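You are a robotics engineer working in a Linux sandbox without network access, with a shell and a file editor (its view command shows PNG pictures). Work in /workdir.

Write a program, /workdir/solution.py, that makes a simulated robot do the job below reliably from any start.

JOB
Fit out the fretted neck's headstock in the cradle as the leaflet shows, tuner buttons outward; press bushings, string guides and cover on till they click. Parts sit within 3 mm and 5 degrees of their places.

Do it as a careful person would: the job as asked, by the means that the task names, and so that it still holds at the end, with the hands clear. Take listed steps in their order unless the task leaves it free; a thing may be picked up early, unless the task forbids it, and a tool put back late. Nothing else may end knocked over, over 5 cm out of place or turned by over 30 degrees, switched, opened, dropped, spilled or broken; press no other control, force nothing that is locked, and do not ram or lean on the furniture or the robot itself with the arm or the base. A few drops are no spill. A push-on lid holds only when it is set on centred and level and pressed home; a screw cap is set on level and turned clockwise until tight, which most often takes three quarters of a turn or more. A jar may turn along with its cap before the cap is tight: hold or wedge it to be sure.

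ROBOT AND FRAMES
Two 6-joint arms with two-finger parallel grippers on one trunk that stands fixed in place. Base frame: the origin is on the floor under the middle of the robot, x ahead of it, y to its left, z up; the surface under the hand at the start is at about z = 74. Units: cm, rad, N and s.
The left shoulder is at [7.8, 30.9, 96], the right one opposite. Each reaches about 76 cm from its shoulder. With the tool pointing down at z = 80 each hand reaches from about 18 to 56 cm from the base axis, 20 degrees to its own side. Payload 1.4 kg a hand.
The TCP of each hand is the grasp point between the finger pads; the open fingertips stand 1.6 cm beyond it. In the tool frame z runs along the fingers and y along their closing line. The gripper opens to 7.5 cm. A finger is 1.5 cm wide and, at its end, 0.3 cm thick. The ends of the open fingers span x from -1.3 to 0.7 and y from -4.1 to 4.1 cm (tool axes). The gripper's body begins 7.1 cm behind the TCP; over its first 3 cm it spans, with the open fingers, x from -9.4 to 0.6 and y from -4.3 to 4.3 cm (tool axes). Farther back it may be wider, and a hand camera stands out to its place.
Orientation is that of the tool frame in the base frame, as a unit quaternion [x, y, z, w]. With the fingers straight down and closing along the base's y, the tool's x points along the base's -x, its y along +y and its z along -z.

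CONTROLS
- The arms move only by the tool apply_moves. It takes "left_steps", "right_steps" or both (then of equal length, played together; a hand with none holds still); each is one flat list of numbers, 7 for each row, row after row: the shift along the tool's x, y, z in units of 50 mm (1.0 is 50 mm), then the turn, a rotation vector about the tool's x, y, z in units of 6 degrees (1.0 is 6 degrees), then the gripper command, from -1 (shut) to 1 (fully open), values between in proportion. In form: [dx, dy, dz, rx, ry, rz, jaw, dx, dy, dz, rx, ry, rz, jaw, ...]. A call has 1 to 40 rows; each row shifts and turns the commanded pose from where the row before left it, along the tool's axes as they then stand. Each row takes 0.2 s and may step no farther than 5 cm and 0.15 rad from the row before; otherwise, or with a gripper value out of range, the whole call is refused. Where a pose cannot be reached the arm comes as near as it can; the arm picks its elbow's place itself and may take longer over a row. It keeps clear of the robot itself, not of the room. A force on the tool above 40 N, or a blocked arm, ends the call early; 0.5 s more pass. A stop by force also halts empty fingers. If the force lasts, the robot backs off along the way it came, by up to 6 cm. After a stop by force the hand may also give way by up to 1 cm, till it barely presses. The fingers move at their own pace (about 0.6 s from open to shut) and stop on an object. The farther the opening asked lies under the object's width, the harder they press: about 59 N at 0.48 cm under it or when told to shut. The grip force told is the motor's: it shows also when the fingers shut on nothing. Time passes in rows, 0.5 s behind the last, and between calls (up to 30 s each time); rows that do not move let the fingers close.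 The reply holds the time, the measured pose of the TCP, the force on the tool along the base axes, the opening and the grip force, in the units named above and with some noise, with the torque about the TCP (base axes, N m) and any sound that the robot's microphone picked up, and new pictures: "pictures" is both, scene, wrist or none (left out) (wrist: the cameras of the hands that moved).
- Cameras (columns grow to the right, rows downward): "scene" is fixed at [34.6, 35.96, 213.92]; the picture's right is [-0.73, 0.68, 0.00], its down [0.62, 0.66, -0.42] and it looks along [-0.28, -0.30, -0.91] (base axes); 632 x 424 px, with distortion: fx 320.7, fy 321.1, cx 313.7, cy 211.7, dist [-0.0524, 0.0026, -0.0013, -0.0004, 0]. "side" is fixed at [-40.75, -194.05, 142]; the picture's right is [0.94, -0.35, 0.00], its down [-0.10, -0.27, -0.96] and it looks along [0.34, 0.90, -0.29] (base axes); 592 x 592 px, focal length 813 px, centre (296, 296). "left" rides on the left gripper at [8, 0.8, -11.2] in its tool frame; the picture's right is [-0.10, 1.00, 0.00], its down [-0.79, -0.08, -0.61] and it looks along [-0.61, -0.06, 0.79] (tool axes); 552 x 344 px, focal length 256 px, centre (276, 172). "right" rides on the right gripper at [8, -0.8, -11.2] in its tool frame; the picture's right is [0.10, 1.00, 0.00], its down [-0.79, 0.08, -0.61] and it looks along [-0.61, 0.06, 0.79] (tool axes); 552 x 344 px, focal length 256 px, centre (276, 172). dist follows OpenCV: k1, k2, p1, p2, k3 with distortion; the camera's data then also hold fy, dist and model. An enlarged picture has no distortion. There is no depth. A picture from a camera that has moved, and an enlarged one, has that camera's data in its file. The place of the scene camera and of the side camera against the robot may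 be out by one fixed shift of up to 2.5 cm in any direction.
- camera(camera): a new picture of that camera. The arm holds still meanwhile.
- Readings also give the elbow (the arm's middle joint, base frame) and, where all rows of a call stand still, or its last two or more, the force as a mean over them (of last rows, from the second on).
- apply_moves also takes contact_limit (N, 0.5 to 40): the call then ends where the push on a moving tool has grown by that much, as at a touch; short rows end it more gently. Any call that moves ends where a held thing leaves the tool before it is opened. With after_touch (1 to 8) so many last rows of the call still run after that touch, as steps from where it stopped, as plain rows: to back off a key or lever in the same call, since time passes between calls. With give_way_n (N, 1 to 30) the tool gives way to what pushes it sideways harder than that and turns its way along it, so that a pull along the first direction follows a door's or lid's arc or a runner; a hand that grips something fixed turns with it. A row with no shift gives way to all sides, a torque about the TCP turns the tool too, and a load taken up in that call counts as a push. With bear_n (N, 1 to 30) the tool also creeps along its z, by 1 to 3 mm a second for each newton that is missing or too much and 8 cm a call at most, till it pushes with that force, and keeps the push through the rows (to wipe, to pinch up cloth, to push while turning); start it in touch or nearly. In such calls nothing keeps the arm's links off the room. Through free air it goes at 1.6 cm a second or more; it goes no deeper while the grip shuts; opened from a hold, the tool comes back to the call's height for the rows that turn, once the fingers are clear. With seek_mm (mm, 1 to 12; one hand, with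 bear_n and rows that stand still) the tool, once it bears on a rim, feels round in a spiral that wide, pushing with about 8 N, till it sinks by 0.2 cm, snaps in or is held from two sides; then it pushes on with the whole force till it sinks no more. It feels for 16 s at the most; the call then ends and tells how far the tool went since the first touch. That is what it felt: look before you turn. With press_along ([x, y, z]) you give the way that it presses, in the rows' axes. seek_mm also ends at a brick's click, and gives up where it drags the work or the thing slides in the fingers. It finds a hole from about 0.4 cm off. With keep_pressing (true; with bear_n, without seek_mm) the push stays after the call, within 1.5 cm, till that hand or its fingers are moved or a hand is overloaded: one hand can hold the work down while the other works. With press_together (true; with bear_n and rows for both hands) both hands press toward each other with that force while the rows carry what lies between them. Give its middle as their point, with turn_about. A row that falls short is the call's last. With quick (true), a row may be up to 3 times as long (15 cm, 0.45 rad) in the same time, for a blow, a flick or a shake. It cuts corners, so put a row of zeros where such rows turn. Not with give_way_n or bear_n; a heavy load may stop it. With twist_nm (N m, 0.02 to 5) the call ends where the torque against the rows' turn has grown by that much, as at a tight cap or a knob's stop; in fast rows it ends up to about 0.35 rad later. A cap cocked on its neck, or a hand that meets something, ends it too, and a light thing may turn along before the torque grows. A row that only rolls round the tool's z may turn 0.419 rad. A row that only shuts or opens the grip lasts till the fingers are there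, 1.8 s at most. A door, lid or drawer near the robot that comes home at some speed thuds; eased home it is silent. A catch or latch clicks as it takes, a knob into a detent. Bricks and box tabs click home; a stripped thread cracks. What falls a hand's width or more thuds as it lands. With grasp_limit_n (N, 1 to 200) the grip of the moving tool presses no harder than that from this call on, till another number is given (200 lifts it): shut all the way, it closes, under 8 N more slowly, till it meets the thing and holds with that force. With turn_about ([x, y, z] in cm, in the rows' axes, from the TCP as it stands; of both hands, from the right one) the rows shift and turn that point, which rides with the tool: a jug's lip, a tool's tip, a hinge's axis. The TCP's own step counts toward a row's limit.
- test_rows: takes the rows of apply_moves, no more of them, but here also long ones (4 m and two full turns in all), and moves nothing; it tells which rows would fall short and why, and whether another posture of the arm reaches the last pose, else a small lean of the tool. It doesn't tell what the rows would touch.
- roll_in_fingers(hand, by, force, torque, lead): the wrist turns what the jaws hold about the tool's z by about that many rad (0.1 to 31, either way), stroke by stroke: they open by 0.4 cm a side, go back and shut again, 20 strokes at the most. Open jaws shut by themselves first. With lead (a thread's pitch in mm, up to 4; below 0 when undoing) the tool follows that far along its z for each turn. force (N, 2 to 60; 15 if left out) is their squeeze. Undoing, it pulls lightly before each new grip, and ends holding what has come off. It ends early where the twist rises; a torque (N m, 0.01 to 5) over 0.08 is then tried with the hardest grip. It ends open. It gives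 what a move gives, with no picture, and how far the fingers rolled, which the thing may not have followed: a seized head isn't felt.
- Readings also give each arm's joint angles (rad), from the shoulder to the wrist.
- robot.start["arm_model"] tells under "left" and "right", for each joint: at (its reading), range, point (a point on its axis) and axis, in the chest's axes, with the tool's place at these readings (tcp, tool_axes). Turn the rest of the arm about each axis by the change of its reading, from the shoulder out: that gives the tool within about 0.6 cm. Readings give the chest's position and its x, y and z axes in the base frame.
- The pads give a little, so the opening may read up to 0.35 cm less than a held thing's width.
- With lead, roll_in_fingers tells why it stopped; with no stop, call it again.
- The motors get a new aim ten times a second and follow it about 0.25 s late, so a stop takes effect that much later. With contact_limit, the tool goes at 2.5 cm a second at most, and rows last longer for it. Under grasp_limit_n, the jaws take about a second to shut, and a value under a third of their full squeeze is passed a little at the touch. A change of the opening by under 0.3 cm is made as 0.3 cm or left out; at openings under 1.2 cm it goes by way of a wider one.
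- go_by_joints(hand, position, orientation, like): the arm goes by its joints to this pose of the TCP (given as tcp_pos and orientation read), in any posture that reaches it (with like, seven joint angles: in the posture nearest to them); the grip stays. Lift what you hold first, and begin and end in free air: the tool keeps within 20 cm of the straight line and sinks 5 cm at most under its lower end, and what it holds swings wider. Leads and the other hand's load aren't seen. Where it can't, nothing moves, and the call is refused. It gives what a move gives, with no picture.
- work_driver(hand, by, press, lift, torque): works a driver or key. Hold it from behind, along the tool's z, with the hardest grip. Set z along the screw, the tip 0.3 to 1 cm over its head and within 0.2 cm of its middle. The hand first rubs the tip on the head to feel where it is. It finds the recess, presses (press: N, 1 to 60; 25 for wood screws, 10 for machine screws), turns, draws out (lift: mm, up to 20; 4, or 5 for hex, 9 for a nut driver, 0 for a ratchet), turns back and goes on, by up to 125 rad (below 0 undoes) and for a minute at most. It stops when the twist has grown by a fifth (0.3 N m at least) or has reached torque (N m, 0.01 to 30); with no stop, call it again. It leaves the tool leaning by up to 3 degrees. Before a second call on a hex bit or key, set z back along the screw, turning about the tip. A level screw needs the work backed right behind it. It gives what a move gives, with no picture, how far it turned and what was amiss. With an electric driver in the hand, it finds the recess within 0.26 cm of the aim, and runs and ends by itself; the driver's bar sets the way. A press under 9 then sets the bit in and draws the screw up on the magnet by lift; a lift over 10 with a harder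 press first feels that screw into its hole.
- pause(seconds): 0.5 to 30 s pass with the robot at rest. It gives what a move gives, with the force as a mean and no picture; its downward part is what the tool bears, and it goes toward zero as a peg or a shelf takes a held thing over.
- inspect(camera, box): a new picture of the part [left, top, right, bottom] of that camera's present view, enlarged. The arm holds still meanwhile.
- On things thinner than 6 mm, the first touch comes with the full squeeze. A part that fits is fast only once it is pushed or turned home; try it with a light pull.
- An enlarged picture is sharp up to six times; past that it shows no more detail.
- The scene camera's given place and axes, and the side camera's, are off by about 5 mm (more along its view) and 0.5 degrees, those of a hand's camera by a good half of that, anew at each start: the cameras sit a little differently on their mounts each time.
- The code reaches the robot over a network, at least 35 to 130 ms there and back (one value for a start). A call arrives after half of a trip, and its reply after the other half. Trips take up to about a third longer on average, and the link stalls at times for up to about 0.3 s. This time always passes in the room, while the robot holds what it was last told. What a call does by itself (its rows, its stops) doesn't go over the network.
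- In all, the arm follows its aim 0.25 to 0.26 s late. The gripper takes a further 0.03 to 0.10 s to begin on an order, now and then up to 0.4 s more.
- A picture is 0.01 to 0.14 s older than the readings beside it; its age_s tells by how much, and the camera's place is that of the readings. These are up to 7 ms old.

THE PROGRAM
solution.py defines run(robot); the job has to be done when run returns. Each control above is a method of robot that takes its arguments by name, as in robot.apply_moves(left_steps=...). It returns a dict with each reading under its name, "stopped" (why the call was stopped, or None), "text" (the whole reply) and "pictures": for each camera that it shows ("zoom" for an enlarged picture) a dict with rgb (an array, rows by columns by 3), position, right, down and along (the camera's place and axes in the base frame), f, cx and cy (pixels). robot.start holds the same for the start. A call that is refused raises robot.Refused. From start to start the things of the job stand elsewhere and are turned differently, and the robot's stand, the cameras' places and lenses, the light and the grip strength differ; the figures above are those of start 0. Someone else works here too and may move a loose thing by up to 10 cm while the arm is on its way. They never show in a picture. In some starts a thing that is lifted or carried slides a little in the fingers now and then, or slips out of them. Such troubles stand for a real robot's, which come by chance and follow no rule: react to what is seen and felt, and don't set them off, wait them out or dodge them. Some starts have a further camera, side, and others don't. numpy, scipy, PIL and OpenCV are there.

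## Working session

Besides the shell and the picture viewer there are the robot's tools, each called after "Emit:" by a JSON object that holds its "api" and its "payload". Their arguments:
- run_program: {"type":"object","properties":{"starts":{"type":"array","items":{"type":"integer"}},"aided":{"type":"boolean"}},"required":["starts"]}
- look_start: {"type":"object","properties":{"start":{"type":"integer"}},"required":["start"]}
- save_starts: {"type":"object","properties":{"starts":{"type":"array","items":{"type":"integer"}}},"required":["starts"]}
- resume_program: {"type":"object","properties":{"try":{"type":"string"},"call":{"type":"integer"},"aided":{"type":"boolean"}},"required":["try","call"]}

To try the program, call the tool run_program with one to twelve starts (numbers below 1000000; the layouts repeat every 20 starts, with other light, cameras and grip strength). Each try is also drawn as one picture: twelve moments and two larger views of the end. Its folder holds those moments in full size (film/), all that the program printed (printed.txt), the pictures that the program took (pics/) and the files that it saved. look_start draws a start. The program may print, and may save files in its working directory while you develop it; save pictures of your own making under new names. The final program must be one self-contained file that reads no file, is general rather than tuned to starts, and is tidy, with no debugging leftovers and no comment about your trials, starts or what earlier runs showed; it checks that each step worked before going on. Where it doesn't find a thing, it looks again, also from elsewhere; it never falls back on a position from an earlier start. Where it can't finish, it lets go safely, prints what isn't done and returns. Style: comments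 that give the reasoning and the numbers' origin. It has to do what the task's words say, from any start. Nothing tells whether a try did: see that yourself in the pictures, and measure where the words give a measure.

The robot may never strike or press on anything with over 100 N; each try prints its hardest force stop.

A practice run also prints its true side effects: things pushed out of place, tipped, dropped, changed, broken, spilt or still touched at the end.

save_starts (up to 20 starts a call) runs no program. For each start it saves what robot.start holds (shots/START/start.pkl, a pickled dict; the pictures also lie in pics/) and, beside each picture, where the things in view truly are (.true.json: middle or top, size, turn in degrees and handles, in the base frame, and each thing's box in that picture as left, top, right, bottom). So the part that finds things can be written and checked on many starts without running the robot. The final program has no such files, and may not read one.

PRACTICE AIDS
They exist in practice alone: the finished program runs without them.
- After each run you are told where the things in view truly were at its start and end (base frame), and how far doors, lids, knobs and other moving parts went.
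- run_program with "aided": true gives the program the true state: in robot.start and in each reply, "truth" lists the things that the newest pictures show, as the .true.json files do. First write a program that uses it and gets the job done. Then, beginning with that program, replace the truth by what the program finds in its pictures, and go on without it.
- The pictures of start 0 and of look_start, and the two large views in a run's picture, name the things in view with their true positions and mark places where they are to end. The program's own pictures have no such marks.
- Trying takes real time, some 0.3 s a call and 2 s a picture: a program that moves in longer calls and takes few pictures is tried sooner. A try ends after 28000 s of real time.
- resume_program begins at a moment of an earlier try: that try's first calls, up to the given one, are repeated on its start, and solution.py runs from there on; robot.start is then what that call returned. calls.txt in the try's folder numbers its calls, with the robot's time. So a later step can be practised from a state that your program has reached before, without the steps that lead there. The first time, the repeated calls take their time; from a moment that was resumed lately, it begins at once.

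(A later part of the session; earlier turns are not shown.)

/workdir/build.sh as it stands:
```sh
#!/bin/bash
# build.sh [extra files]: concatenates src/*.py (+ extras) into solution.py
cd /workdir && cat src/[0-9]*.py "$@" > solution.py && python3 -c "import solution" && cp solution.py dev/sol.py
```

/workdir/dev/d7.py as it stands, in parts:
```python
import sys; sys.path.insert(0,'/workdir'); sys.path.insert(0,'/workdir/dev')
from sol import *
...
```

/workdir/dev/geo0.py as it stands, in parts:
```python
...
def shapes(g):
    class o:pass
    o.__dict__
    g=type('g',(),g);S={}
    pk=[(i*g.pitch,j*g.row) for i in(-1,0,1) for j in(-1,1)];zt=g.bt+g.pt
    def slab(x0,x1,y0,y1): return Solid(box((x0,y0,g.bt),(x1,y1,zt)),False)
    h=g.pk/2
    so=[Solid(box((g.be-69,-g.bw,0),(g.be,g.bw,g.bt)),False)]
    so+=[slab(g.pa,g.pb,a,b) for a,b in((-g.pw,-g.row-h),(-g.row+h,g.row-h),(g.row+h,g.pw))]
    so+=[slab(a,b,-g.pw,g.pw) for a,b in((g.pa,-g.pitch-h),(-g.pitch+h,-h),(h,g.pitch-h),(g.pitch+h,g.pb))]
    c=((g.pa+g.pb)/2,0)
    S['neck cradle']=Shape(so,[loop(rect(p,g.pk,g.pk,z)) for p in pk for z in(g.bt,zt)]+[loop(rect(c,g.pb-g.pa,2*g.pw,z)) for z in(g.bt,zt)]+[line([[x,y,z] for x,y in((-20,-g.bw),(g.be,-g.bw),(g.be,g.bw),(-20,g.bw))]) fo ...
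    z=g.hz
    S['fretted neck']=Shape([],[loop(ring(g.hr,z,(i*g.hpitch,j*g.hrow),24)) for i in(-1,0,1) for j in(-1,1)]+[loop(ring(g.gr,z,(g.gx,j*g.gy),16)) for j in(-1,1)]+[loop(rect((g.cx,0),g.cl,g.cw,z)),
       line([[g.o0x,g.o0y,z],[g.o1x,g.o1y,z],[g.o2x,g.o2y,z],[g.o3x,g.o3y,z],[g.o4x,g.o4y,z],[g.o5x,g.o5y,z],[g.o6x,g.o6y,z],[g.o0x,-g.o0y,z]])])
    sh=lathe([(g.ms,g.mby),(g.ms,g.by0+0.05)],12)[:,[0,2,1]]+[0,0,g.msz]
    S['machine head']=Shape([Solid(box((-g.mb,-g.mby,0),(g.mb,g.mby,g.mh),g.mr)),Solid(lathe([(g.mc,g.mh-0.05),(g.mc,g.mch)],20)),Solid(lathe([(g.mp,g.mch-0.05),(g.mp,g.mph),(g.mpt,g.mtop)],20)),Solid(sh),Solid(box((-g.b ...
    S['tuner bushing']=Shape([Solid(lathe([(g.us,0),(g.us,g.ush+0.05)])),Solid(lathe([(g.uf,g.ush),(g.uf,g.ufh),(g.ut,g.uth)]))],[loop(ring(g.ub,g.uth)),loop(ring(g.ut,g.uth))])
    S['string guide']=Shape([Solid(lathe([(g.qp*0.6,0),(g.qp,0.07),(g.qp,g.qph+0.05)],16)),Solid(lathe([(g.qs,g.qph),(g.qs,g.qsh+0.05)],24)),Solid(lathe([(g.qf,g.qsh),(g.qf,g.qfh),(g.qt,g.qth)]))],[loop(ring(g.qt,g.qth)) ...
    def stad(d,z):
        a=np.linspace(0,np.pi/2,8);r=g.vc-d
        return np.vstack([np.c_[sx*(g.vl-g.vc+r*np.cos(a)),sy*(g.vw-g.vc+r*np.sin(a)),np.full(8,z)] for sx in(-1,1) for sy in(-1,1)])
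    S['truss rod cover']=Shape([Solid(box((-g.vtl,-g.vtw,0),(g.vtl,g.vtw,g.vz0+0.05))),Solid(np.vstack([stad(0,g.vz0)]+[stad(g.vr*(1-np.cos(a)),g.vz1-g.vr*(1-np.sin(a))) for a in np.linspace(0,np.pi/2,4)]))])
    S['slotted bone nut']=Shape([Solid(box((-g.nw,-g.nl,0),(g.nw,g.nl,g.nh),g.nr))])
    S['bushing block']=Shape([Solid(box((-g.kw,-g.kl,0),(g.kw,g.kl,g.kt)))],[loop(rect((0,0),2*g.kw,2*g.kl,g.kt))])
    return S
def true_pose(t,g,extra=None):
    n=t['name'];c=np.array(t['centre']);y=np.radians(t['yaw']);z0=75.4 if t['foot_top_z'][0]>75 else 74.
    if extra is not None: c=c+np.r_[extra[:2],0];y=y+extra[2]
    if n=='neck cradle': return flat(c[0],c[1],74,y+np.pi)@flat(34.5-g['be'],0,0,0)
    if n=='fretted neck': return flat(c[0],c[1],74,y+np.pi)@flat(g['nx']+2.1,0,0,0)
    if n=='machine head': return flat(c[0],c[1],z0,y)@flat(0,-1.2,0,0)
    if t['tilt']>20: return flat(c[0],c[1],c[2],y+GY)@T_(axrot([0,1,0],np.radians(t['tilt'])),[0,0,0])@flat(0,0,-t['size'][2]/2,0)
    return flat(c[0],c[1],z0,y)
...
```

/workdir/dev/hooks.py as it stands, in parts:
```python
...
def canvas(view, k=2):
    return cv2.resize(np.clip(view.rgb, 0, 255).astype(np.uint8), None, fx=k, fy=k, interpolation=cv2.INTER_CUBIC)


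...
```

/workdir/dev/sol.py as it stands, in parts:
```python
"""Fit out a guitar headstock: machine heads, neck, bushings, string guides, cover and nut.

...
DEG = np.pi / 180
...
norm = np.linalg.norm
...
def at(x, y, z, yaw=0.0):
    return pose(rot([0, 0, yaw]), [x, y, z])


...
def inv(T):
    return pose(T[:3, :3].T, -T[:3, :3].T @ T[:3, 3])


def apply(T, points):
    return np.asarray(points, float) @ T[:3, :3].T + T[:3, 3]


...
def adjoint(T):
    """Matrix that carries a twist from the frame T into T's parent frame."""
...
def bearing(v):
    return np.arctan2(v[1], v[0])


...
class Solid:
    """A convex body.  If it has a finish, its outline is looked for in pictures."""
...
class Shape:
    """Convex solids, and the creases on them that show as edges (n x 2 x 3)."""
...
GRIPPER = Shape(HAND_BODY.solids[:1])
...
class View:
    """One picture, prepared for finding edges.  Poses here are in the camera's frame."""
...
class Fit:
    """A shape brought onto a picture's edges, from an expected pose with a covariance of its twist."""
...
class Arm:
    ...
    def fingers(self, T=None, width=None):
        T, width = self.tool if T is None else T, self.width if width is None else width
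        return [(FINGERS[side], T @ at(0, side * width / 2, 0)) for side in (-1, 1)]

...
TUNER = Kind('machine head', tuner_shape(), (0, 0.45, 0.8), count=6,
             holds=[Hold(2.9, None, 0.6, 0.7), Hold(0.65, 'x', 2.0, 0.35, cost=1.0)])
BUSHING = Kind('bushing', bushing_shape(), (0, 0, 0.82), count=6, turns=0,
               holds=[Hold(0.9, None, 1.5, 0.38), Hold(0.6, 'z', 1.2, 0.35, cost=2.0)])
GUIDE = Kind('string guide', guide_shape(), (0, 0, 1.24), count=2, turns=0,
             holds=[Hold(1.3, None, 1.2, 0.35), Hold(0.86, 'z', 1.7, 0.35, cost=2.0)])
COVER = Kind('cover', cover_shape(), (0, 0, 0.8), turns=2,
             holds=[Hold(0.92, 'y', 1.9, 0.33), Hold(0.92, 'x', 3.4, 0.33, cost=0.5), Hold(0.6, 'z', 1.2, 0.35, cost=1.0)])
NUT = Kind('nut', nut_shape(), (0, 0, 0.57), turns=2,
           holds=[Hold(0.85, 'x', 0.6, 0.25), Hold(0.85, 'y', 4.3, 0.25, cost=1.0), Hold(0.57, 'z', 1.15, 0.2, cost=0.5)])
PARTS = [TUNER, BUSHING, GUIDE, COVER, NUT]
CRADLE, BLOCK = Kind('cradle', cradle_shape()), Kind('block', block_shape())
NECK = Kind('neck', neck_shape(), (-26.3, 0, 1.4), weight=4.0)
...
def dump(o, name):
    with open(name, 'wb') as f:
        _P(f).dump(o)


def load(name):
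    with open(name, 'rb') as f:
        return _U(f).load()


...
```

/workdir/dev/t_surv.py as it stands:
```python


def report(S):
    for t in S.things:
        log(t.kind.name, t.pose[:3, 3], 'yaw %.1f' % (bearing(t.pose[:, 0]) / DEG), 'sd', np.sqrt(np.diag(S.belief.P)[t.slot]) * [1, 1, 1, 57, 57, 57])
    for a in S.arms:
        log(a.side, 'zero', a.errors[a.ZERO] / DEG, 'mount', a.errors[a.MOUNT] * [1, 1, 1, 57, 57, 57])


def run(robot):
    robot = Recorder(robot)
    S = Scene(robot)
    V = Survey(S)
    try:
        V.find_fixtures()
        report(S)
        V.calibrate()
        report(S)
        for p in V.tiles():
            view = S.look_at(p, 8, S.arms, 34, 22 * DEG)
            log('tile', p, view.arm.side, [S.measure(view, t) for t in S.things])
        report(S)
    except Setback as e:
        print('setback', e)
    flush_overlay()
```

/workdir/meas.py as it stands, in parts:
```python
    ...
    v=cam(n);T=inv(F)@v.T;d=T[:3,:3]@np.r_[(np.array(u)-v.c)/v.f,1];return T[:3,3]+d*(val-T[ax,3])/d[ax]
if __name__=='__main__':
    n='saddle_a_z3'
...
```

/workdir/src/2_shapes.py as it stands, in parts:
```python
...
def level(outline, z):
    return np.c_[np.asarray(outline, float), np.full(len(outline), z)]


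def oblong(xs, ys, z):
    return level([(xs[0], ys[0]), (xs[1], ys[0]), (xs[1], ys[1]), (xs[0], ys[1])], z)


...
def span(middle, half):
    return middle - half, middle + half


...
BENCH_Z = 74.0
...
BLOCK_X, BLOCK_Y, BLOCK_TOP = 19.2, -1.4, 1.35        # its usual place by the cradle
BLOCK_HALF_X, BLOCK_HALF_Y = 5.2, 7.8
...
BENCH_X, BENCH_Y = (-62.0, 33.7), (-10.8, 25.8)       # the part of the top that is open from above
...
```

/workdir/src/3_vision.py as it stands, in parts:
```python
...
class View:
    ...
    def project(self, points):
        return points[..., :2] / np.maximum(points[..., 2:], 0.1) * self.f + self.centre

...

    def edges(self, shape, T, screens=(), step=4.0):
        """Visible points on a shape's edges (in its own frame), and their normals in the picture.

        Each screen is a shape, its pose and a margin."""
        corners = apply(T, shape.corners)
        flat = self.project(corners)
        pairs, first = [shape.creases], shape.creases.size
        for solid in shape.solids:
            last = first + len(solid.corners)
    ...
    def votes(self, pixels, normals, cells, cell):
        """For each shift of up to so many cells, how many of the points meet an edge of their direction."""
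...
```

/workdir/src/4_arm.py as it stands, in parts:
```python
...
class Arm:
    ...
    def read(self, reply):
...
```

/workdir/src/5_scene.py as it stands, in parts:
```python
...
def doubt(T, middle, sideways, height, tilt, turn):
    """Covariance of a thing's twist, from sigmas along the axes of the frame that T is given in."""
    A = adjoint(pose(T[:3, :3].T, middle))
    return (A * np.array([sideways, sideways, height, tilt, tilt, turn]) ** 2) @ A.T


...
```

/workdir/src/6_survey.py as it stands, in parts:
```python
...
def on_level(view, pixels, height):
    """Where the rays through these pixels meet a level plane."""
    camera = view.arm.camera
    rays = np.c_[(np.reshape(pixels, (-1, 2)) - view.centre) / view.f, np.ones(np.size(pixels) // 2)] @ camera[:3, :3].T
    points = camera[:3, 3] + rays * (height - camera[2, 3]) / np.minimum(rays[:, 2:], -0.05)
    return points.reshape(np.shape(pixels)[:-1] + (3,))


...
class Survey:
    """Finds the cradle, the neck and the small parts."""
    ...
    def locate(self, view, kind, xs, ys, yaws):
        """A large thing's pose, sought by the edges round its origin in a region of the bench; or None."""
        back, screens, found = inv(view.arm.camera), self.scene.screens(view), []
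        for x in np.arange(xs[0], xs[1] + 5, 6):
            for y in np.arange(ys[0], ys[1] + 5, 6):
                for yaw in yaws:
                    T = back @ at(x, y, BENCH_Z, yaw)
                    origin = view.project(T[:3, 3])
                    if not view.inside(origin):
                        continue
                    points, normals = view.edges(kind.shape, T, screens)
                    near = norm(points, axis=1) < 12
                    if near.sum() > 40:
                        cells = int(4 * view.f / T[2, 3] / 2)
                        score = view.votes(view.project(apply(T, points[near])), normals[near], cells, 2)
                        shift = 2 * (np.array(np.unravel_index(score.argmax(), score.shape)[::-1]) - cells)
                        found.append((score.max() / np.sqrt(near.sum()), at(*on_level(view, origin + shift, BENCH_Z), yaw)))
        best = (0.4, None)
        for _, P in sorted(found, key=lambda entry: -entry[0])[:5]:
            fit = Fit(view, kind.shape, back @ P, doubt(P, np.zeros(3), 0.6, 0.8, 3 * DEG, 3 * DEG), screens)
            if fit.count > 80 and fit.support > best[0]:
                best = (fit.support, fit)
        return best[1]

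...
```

View /workdir/v/a.png

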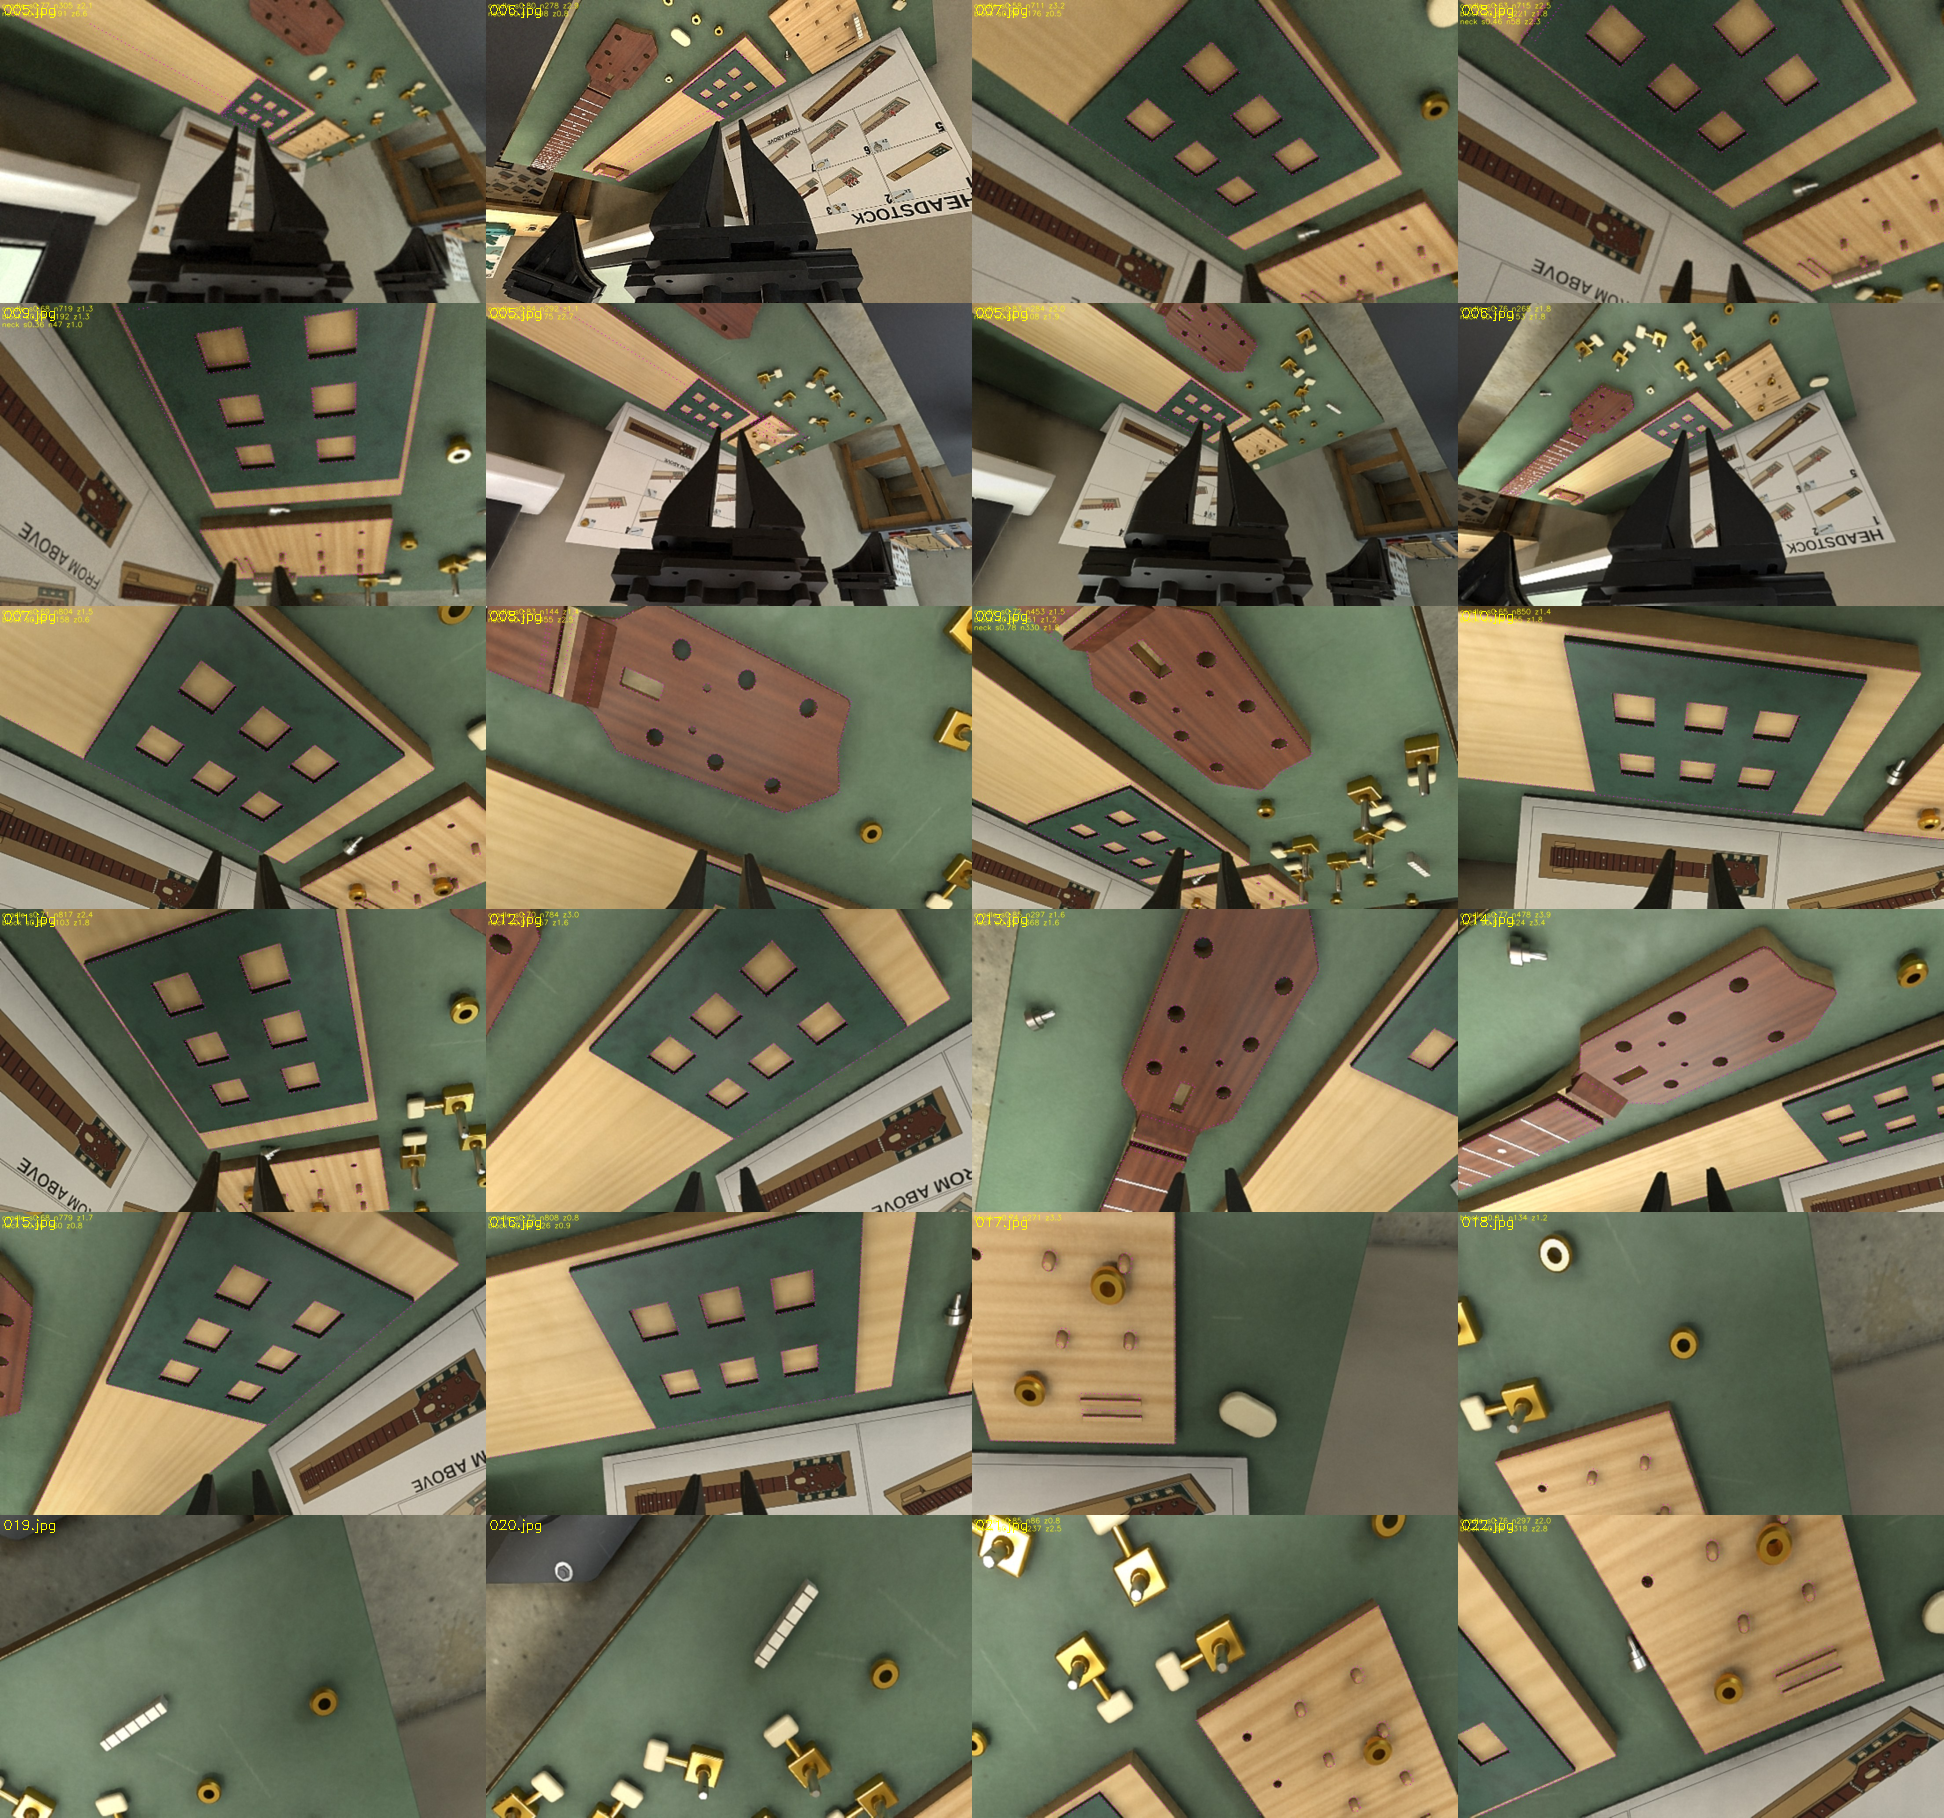

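```bash
cd /workdir && cat > dev/data.py <<'E'
import sys; sys.path.insert(0,'/workdir'); sys.path.insert(0,'/workdir/dev')
from sol import *
import glob, json
KN={'machine head':TUNER,'tuner bushing':BUSHING,'string guide':GUIDE,'truss rod cover':COVER,'slotted bone nut':NUT,'fretted neck':NECK,'neck cradle':CRADLE,'bushing block':BLOCK}
def replies(folder):
    f=open(folder+'/replies.pkl','rb'); out=[]
    while True:
        try: out.append(pickle.load(f))
        except EOFError: return out
def truth_list(t): return t['things'] if isinstance(t,dict) else (t or [])
def merged(folder,s):
    T={}
    for r in replies(folder):
        for t in truth_list(r[3].get('truth')): T[(t['name'],tuple(np.round(np.array(t['centre'][:2]))))]=t
    for j in glob.glob('/workdir/shots/%d/pics/*.true.json'%(s%20)):
        for t in json.load(open(j))['things']: T.setdefault((t['name'],tuple(np.round(np.array(t['centre'][:2])))),t)
    out=[]
    for t in T.values():
        if t['name'] in KN and not any(o['name']==t['name'] and norm(np.subtract(o['centre'],t['centre']))<0.5 for o in out): out.append(t)
    return out
def tpose(t):
    k=KN[t['name']]; x,y,z=t['centre']; yaw=t['yaw']*DEG; base=74.0 if t['foot_top_z'][0]<74.7 else 75.35
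    if k is TUNER: return at(x,y,base,yaw)@at(0,-1.2,0)
    if k is NECK: return at(x,y,74,yaw+np.pi)@at(24.26,0,0)
    if k is CRADLE: return at(x,y,74,yaw+np.pi)@at(24.8,0,0)
    if k is BLOCK: return at(x,y,74,yaw+np.pi)
    if t['tilt']>10: return None
    return at(x,y,base,yaw)
def union(items):
    so=[];cr=[]
    for sh,T in items:
        so+=[Solid(apply(T,s.corners),s.finish) for s in sh.solids]
        if len(sh.creases): cr.append(apply(T,sh.corners[sh.creases]))
    return Shape(so,cr)
if __name__=='__main__':
    for folder in sys.argv[1:]:
        s=int(folder.split('start')[1]); tr=merged(folder,s)
        cr=[t for t in tr if t['name']=='neck cradle']; bl=[t for t in tr if t['name']=='bushing block']
        print(s,len(tr),{k.name:sum(KN[t['name']] is k for t in tr) for k in PARTS},[t['centre'] for t in cr+bl],[(t['name'][:7],t['tilt']) for t in tr if t['tilt']>5])
        W=union([(KN[t['name']].shape,tpose(t)) for t in tr if tpose(t) is not None]); out=[]
        for f in sorted(glob.glob(folder+'/snap/*.pkl'))[4:]:
            d=load(f); v=View(d['picture']); arm=v.arm=d['arm']; S=d['scene']
            C=arm.camera
            if S.cradle and cr: C=tpose(cr[0])@inv(S.cradle.T)@C
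            scr=[(sh,inv(arm.camera)@T,0.15) for sh,T in arm.fingers()]+[(GRIPPER,inv(arm.camera)@arm.tool,0)]
            A=adjoint(C); k=3 if int(f[-7:-4])<8 else 1
            fit=Fit(v,W,inv(C),(A*(k*np.array([.4,.4,.4,.012,.012,.012]))**2)@A.T,scr)
            fit=Fit(v,W,fit.T,(A*(np.array([.05,.05,.3,.001,.001,.005]))**2)@A.T,scr) if fit.count else fit
            out.append(dict(file=f,C=inv(fit.T),support=fit.support,count=fit.count))
        print('   ',' '.join('%.2f'%o['support'] for o in out))
        pickle.dump(dict(truth=tr,pics=out),open(folder+'/label.pkl','wb'))
E
cd dev && time python3 data.py /workdir/runs/014_start{0,1,2,3,4,5,6,15,18}
```

```text
0 18 {'machine head': 6, 'bushing': 6, 'string guide': 2, 'cover': 1, 'nut': 1} [[49.2, 16.0, 75.1]] [('string ', 90), ('string ', 69)]
    0.71 0.75 0.74 0.63 0.66 0.83 0.65 0.97 0.82 0.76 0.87 0.98 0.77 0.72 0.76 0.72 0.66 0.75 0.91 0.69 0.65 0.83 0.85 0.00 0.81 0.72
1 17 {'machine head': 6, 'bushing': 6, 'string guide': 2, 'cover': 1, 'nut': 1} [] [('string ', 90), ('string ', 90)]
    0.73 0.75 0.76 0.61 0.69 0.76 0.66 0.98 0.69 0.59 0.93 0.92 0.75 0.71 0.76 0.71 0.71 0.79 0.84 0.70 0.70 0.61 0.82 0.00 0.73 0.66
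2 19 {'machine head': 6, 'bushing': 6, 'string guide': 2, 'cover': 1, 'nut': 1} [[57.8, -23.0, 76.2], [59.2, 21.0, 75.1]] [('tuner b', 69), ('string ', 90), ('string ', 90)]
    0.77 0.66 0.66 0.79 0.74 0.71 0.68 0.69 0.76 0.73 0.72 0.64 0.65 0.69 0.66 0.64 0.68 0.66 0.69 0.72 0.66 0.81 0.69 0.64 0.85 0.74
3 18 {'machine head': 6, 'bushing': 6, 'string guide': 2, 'cover': 1, 'nut': 1} [[54.2, 16.0, 75.1]] [('string ', 90), ('string ', 90)]
    0.63 0.68 0.67 0.73 0.70 0.78 0.53 0.84 0.76 0.76 0.71 0.80 0.69 0.62 0.72 0.68 0.66 0.68 0.85 0.75 0.63 0.82 0.77 0.00 0.81 0.70
4 16 {'machine head': 6, 'bushing': 6, 'string guide': 2, 'cover': 0, 'nut': 1} [] [('tuner b', 70), ('string ', 90), ('string ', 90)]
    0.62 0.71 0.65 0.64 0.72 0.35 0.66 0.00 0.67 0.74 0.00 0.65 0.76 0.67 0.74 0.68 0.57 0.81 0.81 0.67 0.62 0.73 0.86 0.00 0.75 0.76
5 17 {'machine head': 6, 'bushing': 6, 'string guide': 2, 'cover': 1, 'nut': 1} [] [('string ', 90), ('string ', 90)]
    0.60 0.77 0.70 0.64 0.65 0.87 0.62 0.88 0.00 0.00 0.89 0.00 0.76 0.71 0.69 0.69 0.77 0.67 0.00 0.71 0.71 0.78 0.79 0.00 0.78 0.70
6 19 {'machine head': 6, 'bushing': 6, 'string guide': 2, 'cover': 1, 'nut': 1} [[47.8, -28.0, 76.2], [46.6, 13.8, 75.1]] [('string ', 90), ('string ', 90), ('truss r', 13)]
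    0.75 0.76 0.65 0.66 0.67 0.65 0.63 0.65 0.69 0.66 0.77 0.58 0.66 0.72 0.75 0.68 0.65 0.57 0.59 0.65 0.71 0.63 0.63 0.56 0.83 0.72
15 19 {'machine head': 6, 'bushing': 6, 'string guide': 2, 'cover': 1, 'nut': 1} [[47.8, -18.0, 76.2], [49.2, 26.0, 75.1]] [('string ', 90), ('string ', 90)]
    0.72 0.73 0.61 0.69 0.68 0.61 0.70 0.69 0.71 0.72 0.70 0.71 0.70 0.69 0.73 0.69 0.69 0.69 0.70 0.67 0.69 0.80 0.71 0.66 0.76 0.73
18 16 {'machine head': 6, 'bushing': 6, 'string guide': 2, 'cover': 0, 'nut': 1} [] [('tuner b', 90), ('string ', 90), ('string ', 90)]
    0.70 0.78 0.78 0.72 0.71 0.00 0.73 0.96 0.78 0.77 0.95 0.00 0.74 0.82 0.77 0.78 0.81 0.88 0.00 0.78 0.76 0.80 0.79 0.00 0.78 0.68
real	0m18.381s
user	0m21.030s
sys	0m0.230s
```

```bash
cd /workdir/dev && cat > lay2.py <<'E'
from data import *
est=[(47.5,-3.7),(58.7,6.8),(57.9,2.3),(52.4,-2.2),(58.6,.2),(40.8,2.3),(47.9,-3.6),(42.7,-7.7),(47.9,.3),(47.7,3.7),(52.8,3.1),(42.8,1.3),(51.9,-2.8),(56.9,7.5),(51.5,13.2),(45.9,7),(56.2,7.5),(52.5,-8.6),(53.2,1.2),(56,3)]
CR=[(42.8+5*round((x-42.8)/5),1.8+5*round((y-1.8)/5)) for x,y in est]
if __name__=='__main__':
    img=np.full((420,900,3),255,np.uint8); px=lambda x,y:(int((x+50)*10),int((y+13)*10))
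    cv2.rectangle(img,px(-50,-6.6),px(9.7,6.6),(0,0,0)); cv2.rectangle(img,px(-50,-10.8),px(33.7,25.8),(0,128,0)); cv2.rectangle(img,px(14,-9.2),px(24.4,6.4),(0,0,0))
    col={TUNER:(0,160,255),BUSHING:(0,0,255),GUIDE:(255,0,0),COVER:(0,160,0),NUT:(200,0,200),NECK:(0,0,0),BLOCK:(128,128,128),CRADLE:(0,0,0)}
    for s in range(20):
        T={}
        for j in glob.glob('/workdir/shots/%d/pics/*.true.json'%s):
            for t in json.load(open(j))['things']: T[(t['name'],tuple(t['centre']))]=t
        C=inv(at(*CR[s],74,np.pi/2)); odd=[]
        for t in T.values():
            if t['name'] not in KN: continue
            k=KN[t['name']]; p=apply(C,t['centre'] if k is not NECK else tpose(t)[:3,3]); cv2.circle(img,px(*p[:2]),4,col[k],-1 if p[2]<1.95 and k is not NECK else 1)
            if k is BLOCK: odd.append(('block',p[:2].round(1).tolist(),t['yaw']))
            elif t['tilt']>2 and not(k is GUIDE and t['tilt']==90): odd.append((k.name,t['tilt'],t['centre'][2]))
        print(s,CR[s],odd)
    cv2.imwrite('/workdir/v/a.png',img)
E
python3 lay2.py
```

```text
0 (47.8, -3.2) [('string guide', 69, 74.5)]
1 (57.8, 6.8) []
2 (57.8, 1.8) [('bushing', 69, 74.6)]
3 (52.8, -3.2) []
4 (57.8, 1.8) [('bushing', 70, 74.6)]
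5 (42.8, 1.8) []
6 (47.8, -3.2) []
7 (42.8, -8.2) []
8 (47.8, 1.8) []
9 (47.8, 1.8) []
10 (52.8, 1.8) []
11 (42.8, 1.8) [('block', [19.2, -1.4], -90.0)]
12 (52.8, -3.2) []
13 (57.8, 6.8) []
14 (52.8, 11.8) []
15 (47.8, 6.8) [('block', [19.2, -1.4], -90.0)]
16 (57.8, 6.8) []
17 (52.8, -8.2) []
18 (52.8, 1.8) [('bushing', 90, 74.7)]
19 (57.8, 1.8) []
```

View /workdir/v/a.png

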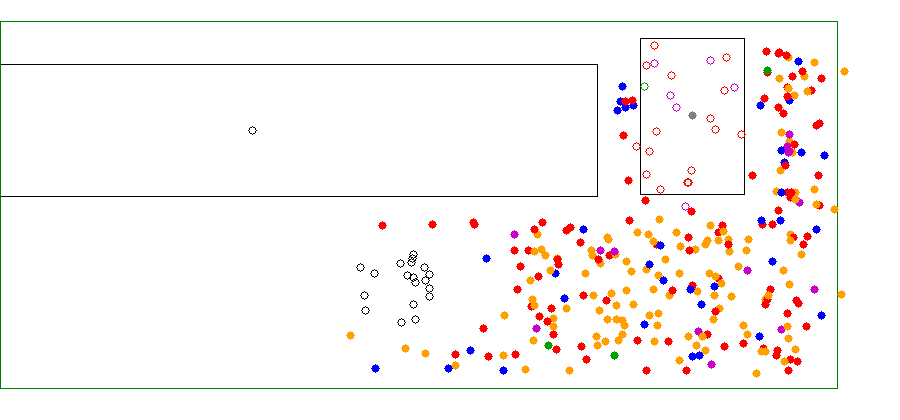

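```bash
cd /workdir && python3 - <<'E'
p='src/6_survey.py'; s=open(p).read()
s=s.replace("best = (0.4, None)","best = (0.6, None)")
s+='''
    # --- small parts

    def floor(self, point):
        """Height of what a part at this place lies on."""
        block = self.scene.block
        on = block and (abs(apply(inv(block.T), point)[:2]) < [BLOCK_HALF_X, BLOCK_HALF_Y]).all()
        return BENCH_Z + (BLOCK_TOP if on else 0)

    def clutter(self, view):
        """How much of each pixel is an edge on the bench or the block that nothing known explains."""
        back, scene = inv(view.arm.camera), self.scene
        free = np.zeros(view.tensor.shape[:2], np.uint8)
        view.fill(free, apply(back @ scene.cradle.T, level(np.mgrid[BENCH_X[0]:BENCH_X[1]:20j, BENCH_Y[0]:BENCH_Y[1]:9j]
                                                           .reshape(2, -1).T, 0)), 1)
        for shape, T, _ in scene.screens(view):
            for solid in shape.solids:
                view.fill(free, apply(T, solid.corners), 0)
                if shape is BLOCK.shape and not solid.finish:
                    view.fill(free, apply(T, oblong(span(0, BLOCK_HALF_X), span(0, BLOCK_HALF_Y), BLOCK_TOP)), 1)
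                    for x, y in view.project(apply(T, view.edges(shape, T, step=1.5)[0])).round().astype(int):
                        free[y, x] = 0
        margin = 1 + 2 * int(2 + 0.1 * view.f / (view.arm.camera[2, 3] - BENCH_Z))
        energy = view.tensor[..., 0] + view.tensor[..., 2]
        return cv2.erode(free, np.ones((margin, margin), np.uint8)) * (energy / (energy + (2 * view.soft) ** 2)) ** 2

    def guesses(self, view, point, kinds, reach):
        """Ways in which a part may lie near this point, likeliest first, judged by their edges."""
        back, found = inv(view.arm.camera), []
        scale = view.f / apply(back, point)[2]
        cell = int(np.clip(scale / 10, 2, 6))
        cells = int(reach * scale / cell) + 1
        for kind in kinds:
            for rest in kind.rests:
                upright = abs(rest[2, 2]) > 0.99
                turns = kind.turns if upright else 1
                count = int(np.ceil(16 * max(kind.shape.radius, 1) / turns)) if turns else 1
                for yaw in np.arange(count) * 2 * np.pi / count / max(turns, 1):
                    T = back @ at(point[0], point[1], self.floor(point), yaw) @ rest
                    points, normals = view.edges(kind.shape, T, step=1.5 * cell)
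                    if len(points) < 12:
                        continue
                    score = view.votes(view.project(apply(T, points)), normals, cells, cell)
                    shift = cell * (np.array(np.unravel_index(score.argmax(), score.shape)[::-1]) - cells)
                    found.append((score.max() - 0.25 * len(points), kind, rest, yaw, view.project(apply(T, kind.balance)) + shift))
        return sorted(found, key=lambda entry: -entry[0])

    def identify(self, view, point, kinds=PARTS, reach=1.5):
        """The kind, pose and fit of the part that explains most edges near this point; or None."""
        back, screens = inv(view.arm.camera), self.scene.screens(view)
        best, tried = (0, None), []
        for _, kind, rest, yaw, pixel in self.guesses(view, point, kinds, reach):
            if tried.count(kind) >= 3:
                continue
            tried.append(kind)
            height = apply(rest, kind.balance)[2]
            place = on_level(view, pixel, BENCH_Z + height)
            raised_place = on_level(view, pixel, BENCH_Z + BLOCK_TOP + height)
            if self.floor(raised_place) > BENCH_Z:
                place = raised_place
            T = at(place[0], place[1], place[2] - height, yaw) @ rest
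            fit = Fit(view, kind.shape, back @ T, doubt(T, kind.balance, 0.1, 0.2, 3 * DEG, 8 * DEG), screens)
            score = fit.count * (fit.support - 0.4)
            if score > best[0]:
                best = (score, (kind, T, fit))
        return best[1]
'''
open(p,'w').write(s)
p='src/3_vision.py'; s=open(p).read()
s=s.replace('''    def edges(self, shape''','''    def fill(self, mask, corners, value):
        """Paints the outline of a convex body."""
        corners = corners[corners[:, 2] > 1]
        if len(corners) > 2:
            hull = cv2.convexHull(np.clip(self.project(corners), -5000, 5000).astype(np.float32))
            cv2.fillConvexPoly(mask, hull.round().astype(np.int32), value)

    def edges(self, shape''')
open(p,'w').write(s)
p='dev/data.py'; s=open(p).read()
s=s.replace("""        cr=[t for t in tr if t['name']=='neck cradle']; bl""","""        last=load(sorted(glob.glob(folder+'/snap/*.pkl'))[-1])['scene']
        if not any(t['name']=='neck cradle' for t in tr):
            x,y=last.cradle.T[:2,3]; tr.append(dict(name='neck cradle',centre=[42.8+5*round((x-42.8)/5),-23+5*round((y-1.8)/5),76.2],yaw=-90,tilt=0,foot_top_z=[74,78]))
        if not any(t['name']=='bushing block' for t in tr):
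            B=tpose([t for t in tr if t['name']=='neck cradle'][0])@inv(last.cradle.T)@last.block.T
            tr.append(dict(name='bushing block',centre=[*B[:2,3].round(2),75.1],yaw=bearing(B[:,0])/DEG-180,tilt=0,foot_top_z=[74,78]))
        cr=[t for t in tr if t['name']=='neck cradle']; bl""")
open(p,'w').write(s)
E
./build.sh dev/hooks.py dev/t_surv.py; cd dev; python3 data.py /workdir/runs/014_start{0,1,2,3,4,5,6,15,18} | cut -c1-200 | grep -v machine
cat > det1.py <<'E'
from data import *
def true_scene(d,lab,C):
    """scene of a snapshot with fixtures at their true places relative to the camera, no parts"""
    S=d['scene']; arm=d['arm']; M=arm.camera@inv(C)
    # move the arm instead: cheat by overriding camera/tool
    X=C@inv(arm.camera); arm.camera=C; arm.tool=X@arm.tool
    for t in lab['truth']:
        k=KN[t['name']]
        for name in ('cradle','block','neck'):
            if k.name==name and getattr(S,name): getattr(S,name).T=tpose(t)
    S.parts=[]; return S,arm
if __name__=='__main__':
  ims=[]
  for s,ids in ((0,(17,21,22)),(2,(17,18,21)),(3,(17,22,24)),(6,(18,21,22))):
    lab=pickle.load(open('/workdir/runs/014_start%d/label.pkl'%s,'rb'))
    for i in ids:
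        p=lab['pics'][i-5]; d=load(p['file']); S,arm=true_scene(d,lab,p['C']); v=View(d['picture']); v.arm=arm; V=Survey(S)
        E=V.clutter(v); img=canvas(v,1); ims.append(np.hstack([img,np.dstack([(E*255).astype(np.uint8)]*3)]))
  cv2.imwrite('/workdir/v/a.png',cv2.resize(np.vstack([np.hstack(ims[i:i+2]) for i in range(0,12,2)]),None,fx=.8,fy=.8,interpolation=cv2.INTER_AREA)[...,::-1])
E
python3 det1.py
```

```text
    0.76 0.77 0.67 0.59 0.66 0.65 0.72 0.68 0.64 0.70 0.66 0.74 0.77 0.72 0.77 0.72 0.65 0.72 0.69 0.65 0.63 0.78 0.66 0.73 0.66 0.73
    0.77 0.70 0.64 0.62 0.66 0.63 0.62 0.71 0.62 0.66 0.65 0.64 0.57 0.63 0.75 0.71 0.59 0.55 0.63 0.61 0.69 0.58 0.62 0.66 0.68 0.68
    0.77 0.66 0.66 0.79 0.74 0.71 0.68 0.69 0.76 0.73 0.72 0.64 0.65 0.69 0.66 0.64 0.68 0.66 0.69 0.72 0.66 0.81 0.69 0.64 0.85 0.74
    0.67 0.70 0.58 0.72 0.62 0.60 0.60 0.69 0.72 0.72 0.69 0.65 0.70 0.62 0.72 0.68 0.68 0.66 0.68 0.74 0.64 0.80 0.67 0.62 0.75 0.70
    0.71 0.42 0.61 0.65 0.66 0.63 0.61 0.72 0.70 0.71 0.73 0.65 0.70 0.68 0.73 0.69 0.63 0.68 0.67 0.70 0.62 0.73 0.69 0.67 0.71 0.76
    0.65 0.76 0.57 0.59 0.66 0.56 0.55 0.72 0.72 0.70 0.73 0.74 0.70 0.70 0.68 0.69 0.71 0.73 0.76 0.73 0.72 0.77 0.64 0.67 0.73 0.70
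    0.75 0.76 0.65 0.66 0.67 0.65 0.63 0.65 0.69 0.66 0.77 0.58 0.66 0.72 0.75 0.68 0.65 0.57 0.59 0.65 0.71 0.63 0.63 0.56 0.83 0.72
    0.72 0.73 0.61 0.69 0.68 0.61 0.70 0.69 0.71 0.72 0.70 0.71 0.70 0.69 0.73 0.69 0.69 0.69 0.70 0.67 0.69 0.80 0.71 0.66 0.76 0.73
    0.72 0.79 0.61 0.73 0.68 0.62 0.65 0.75 0.75 0.76 0.75 0.75 0.75 0.79 0.77 0.77 0.76 0.67 0.68 0.77 0.76 0.79 0.75 0.68 0.75 0.69
```

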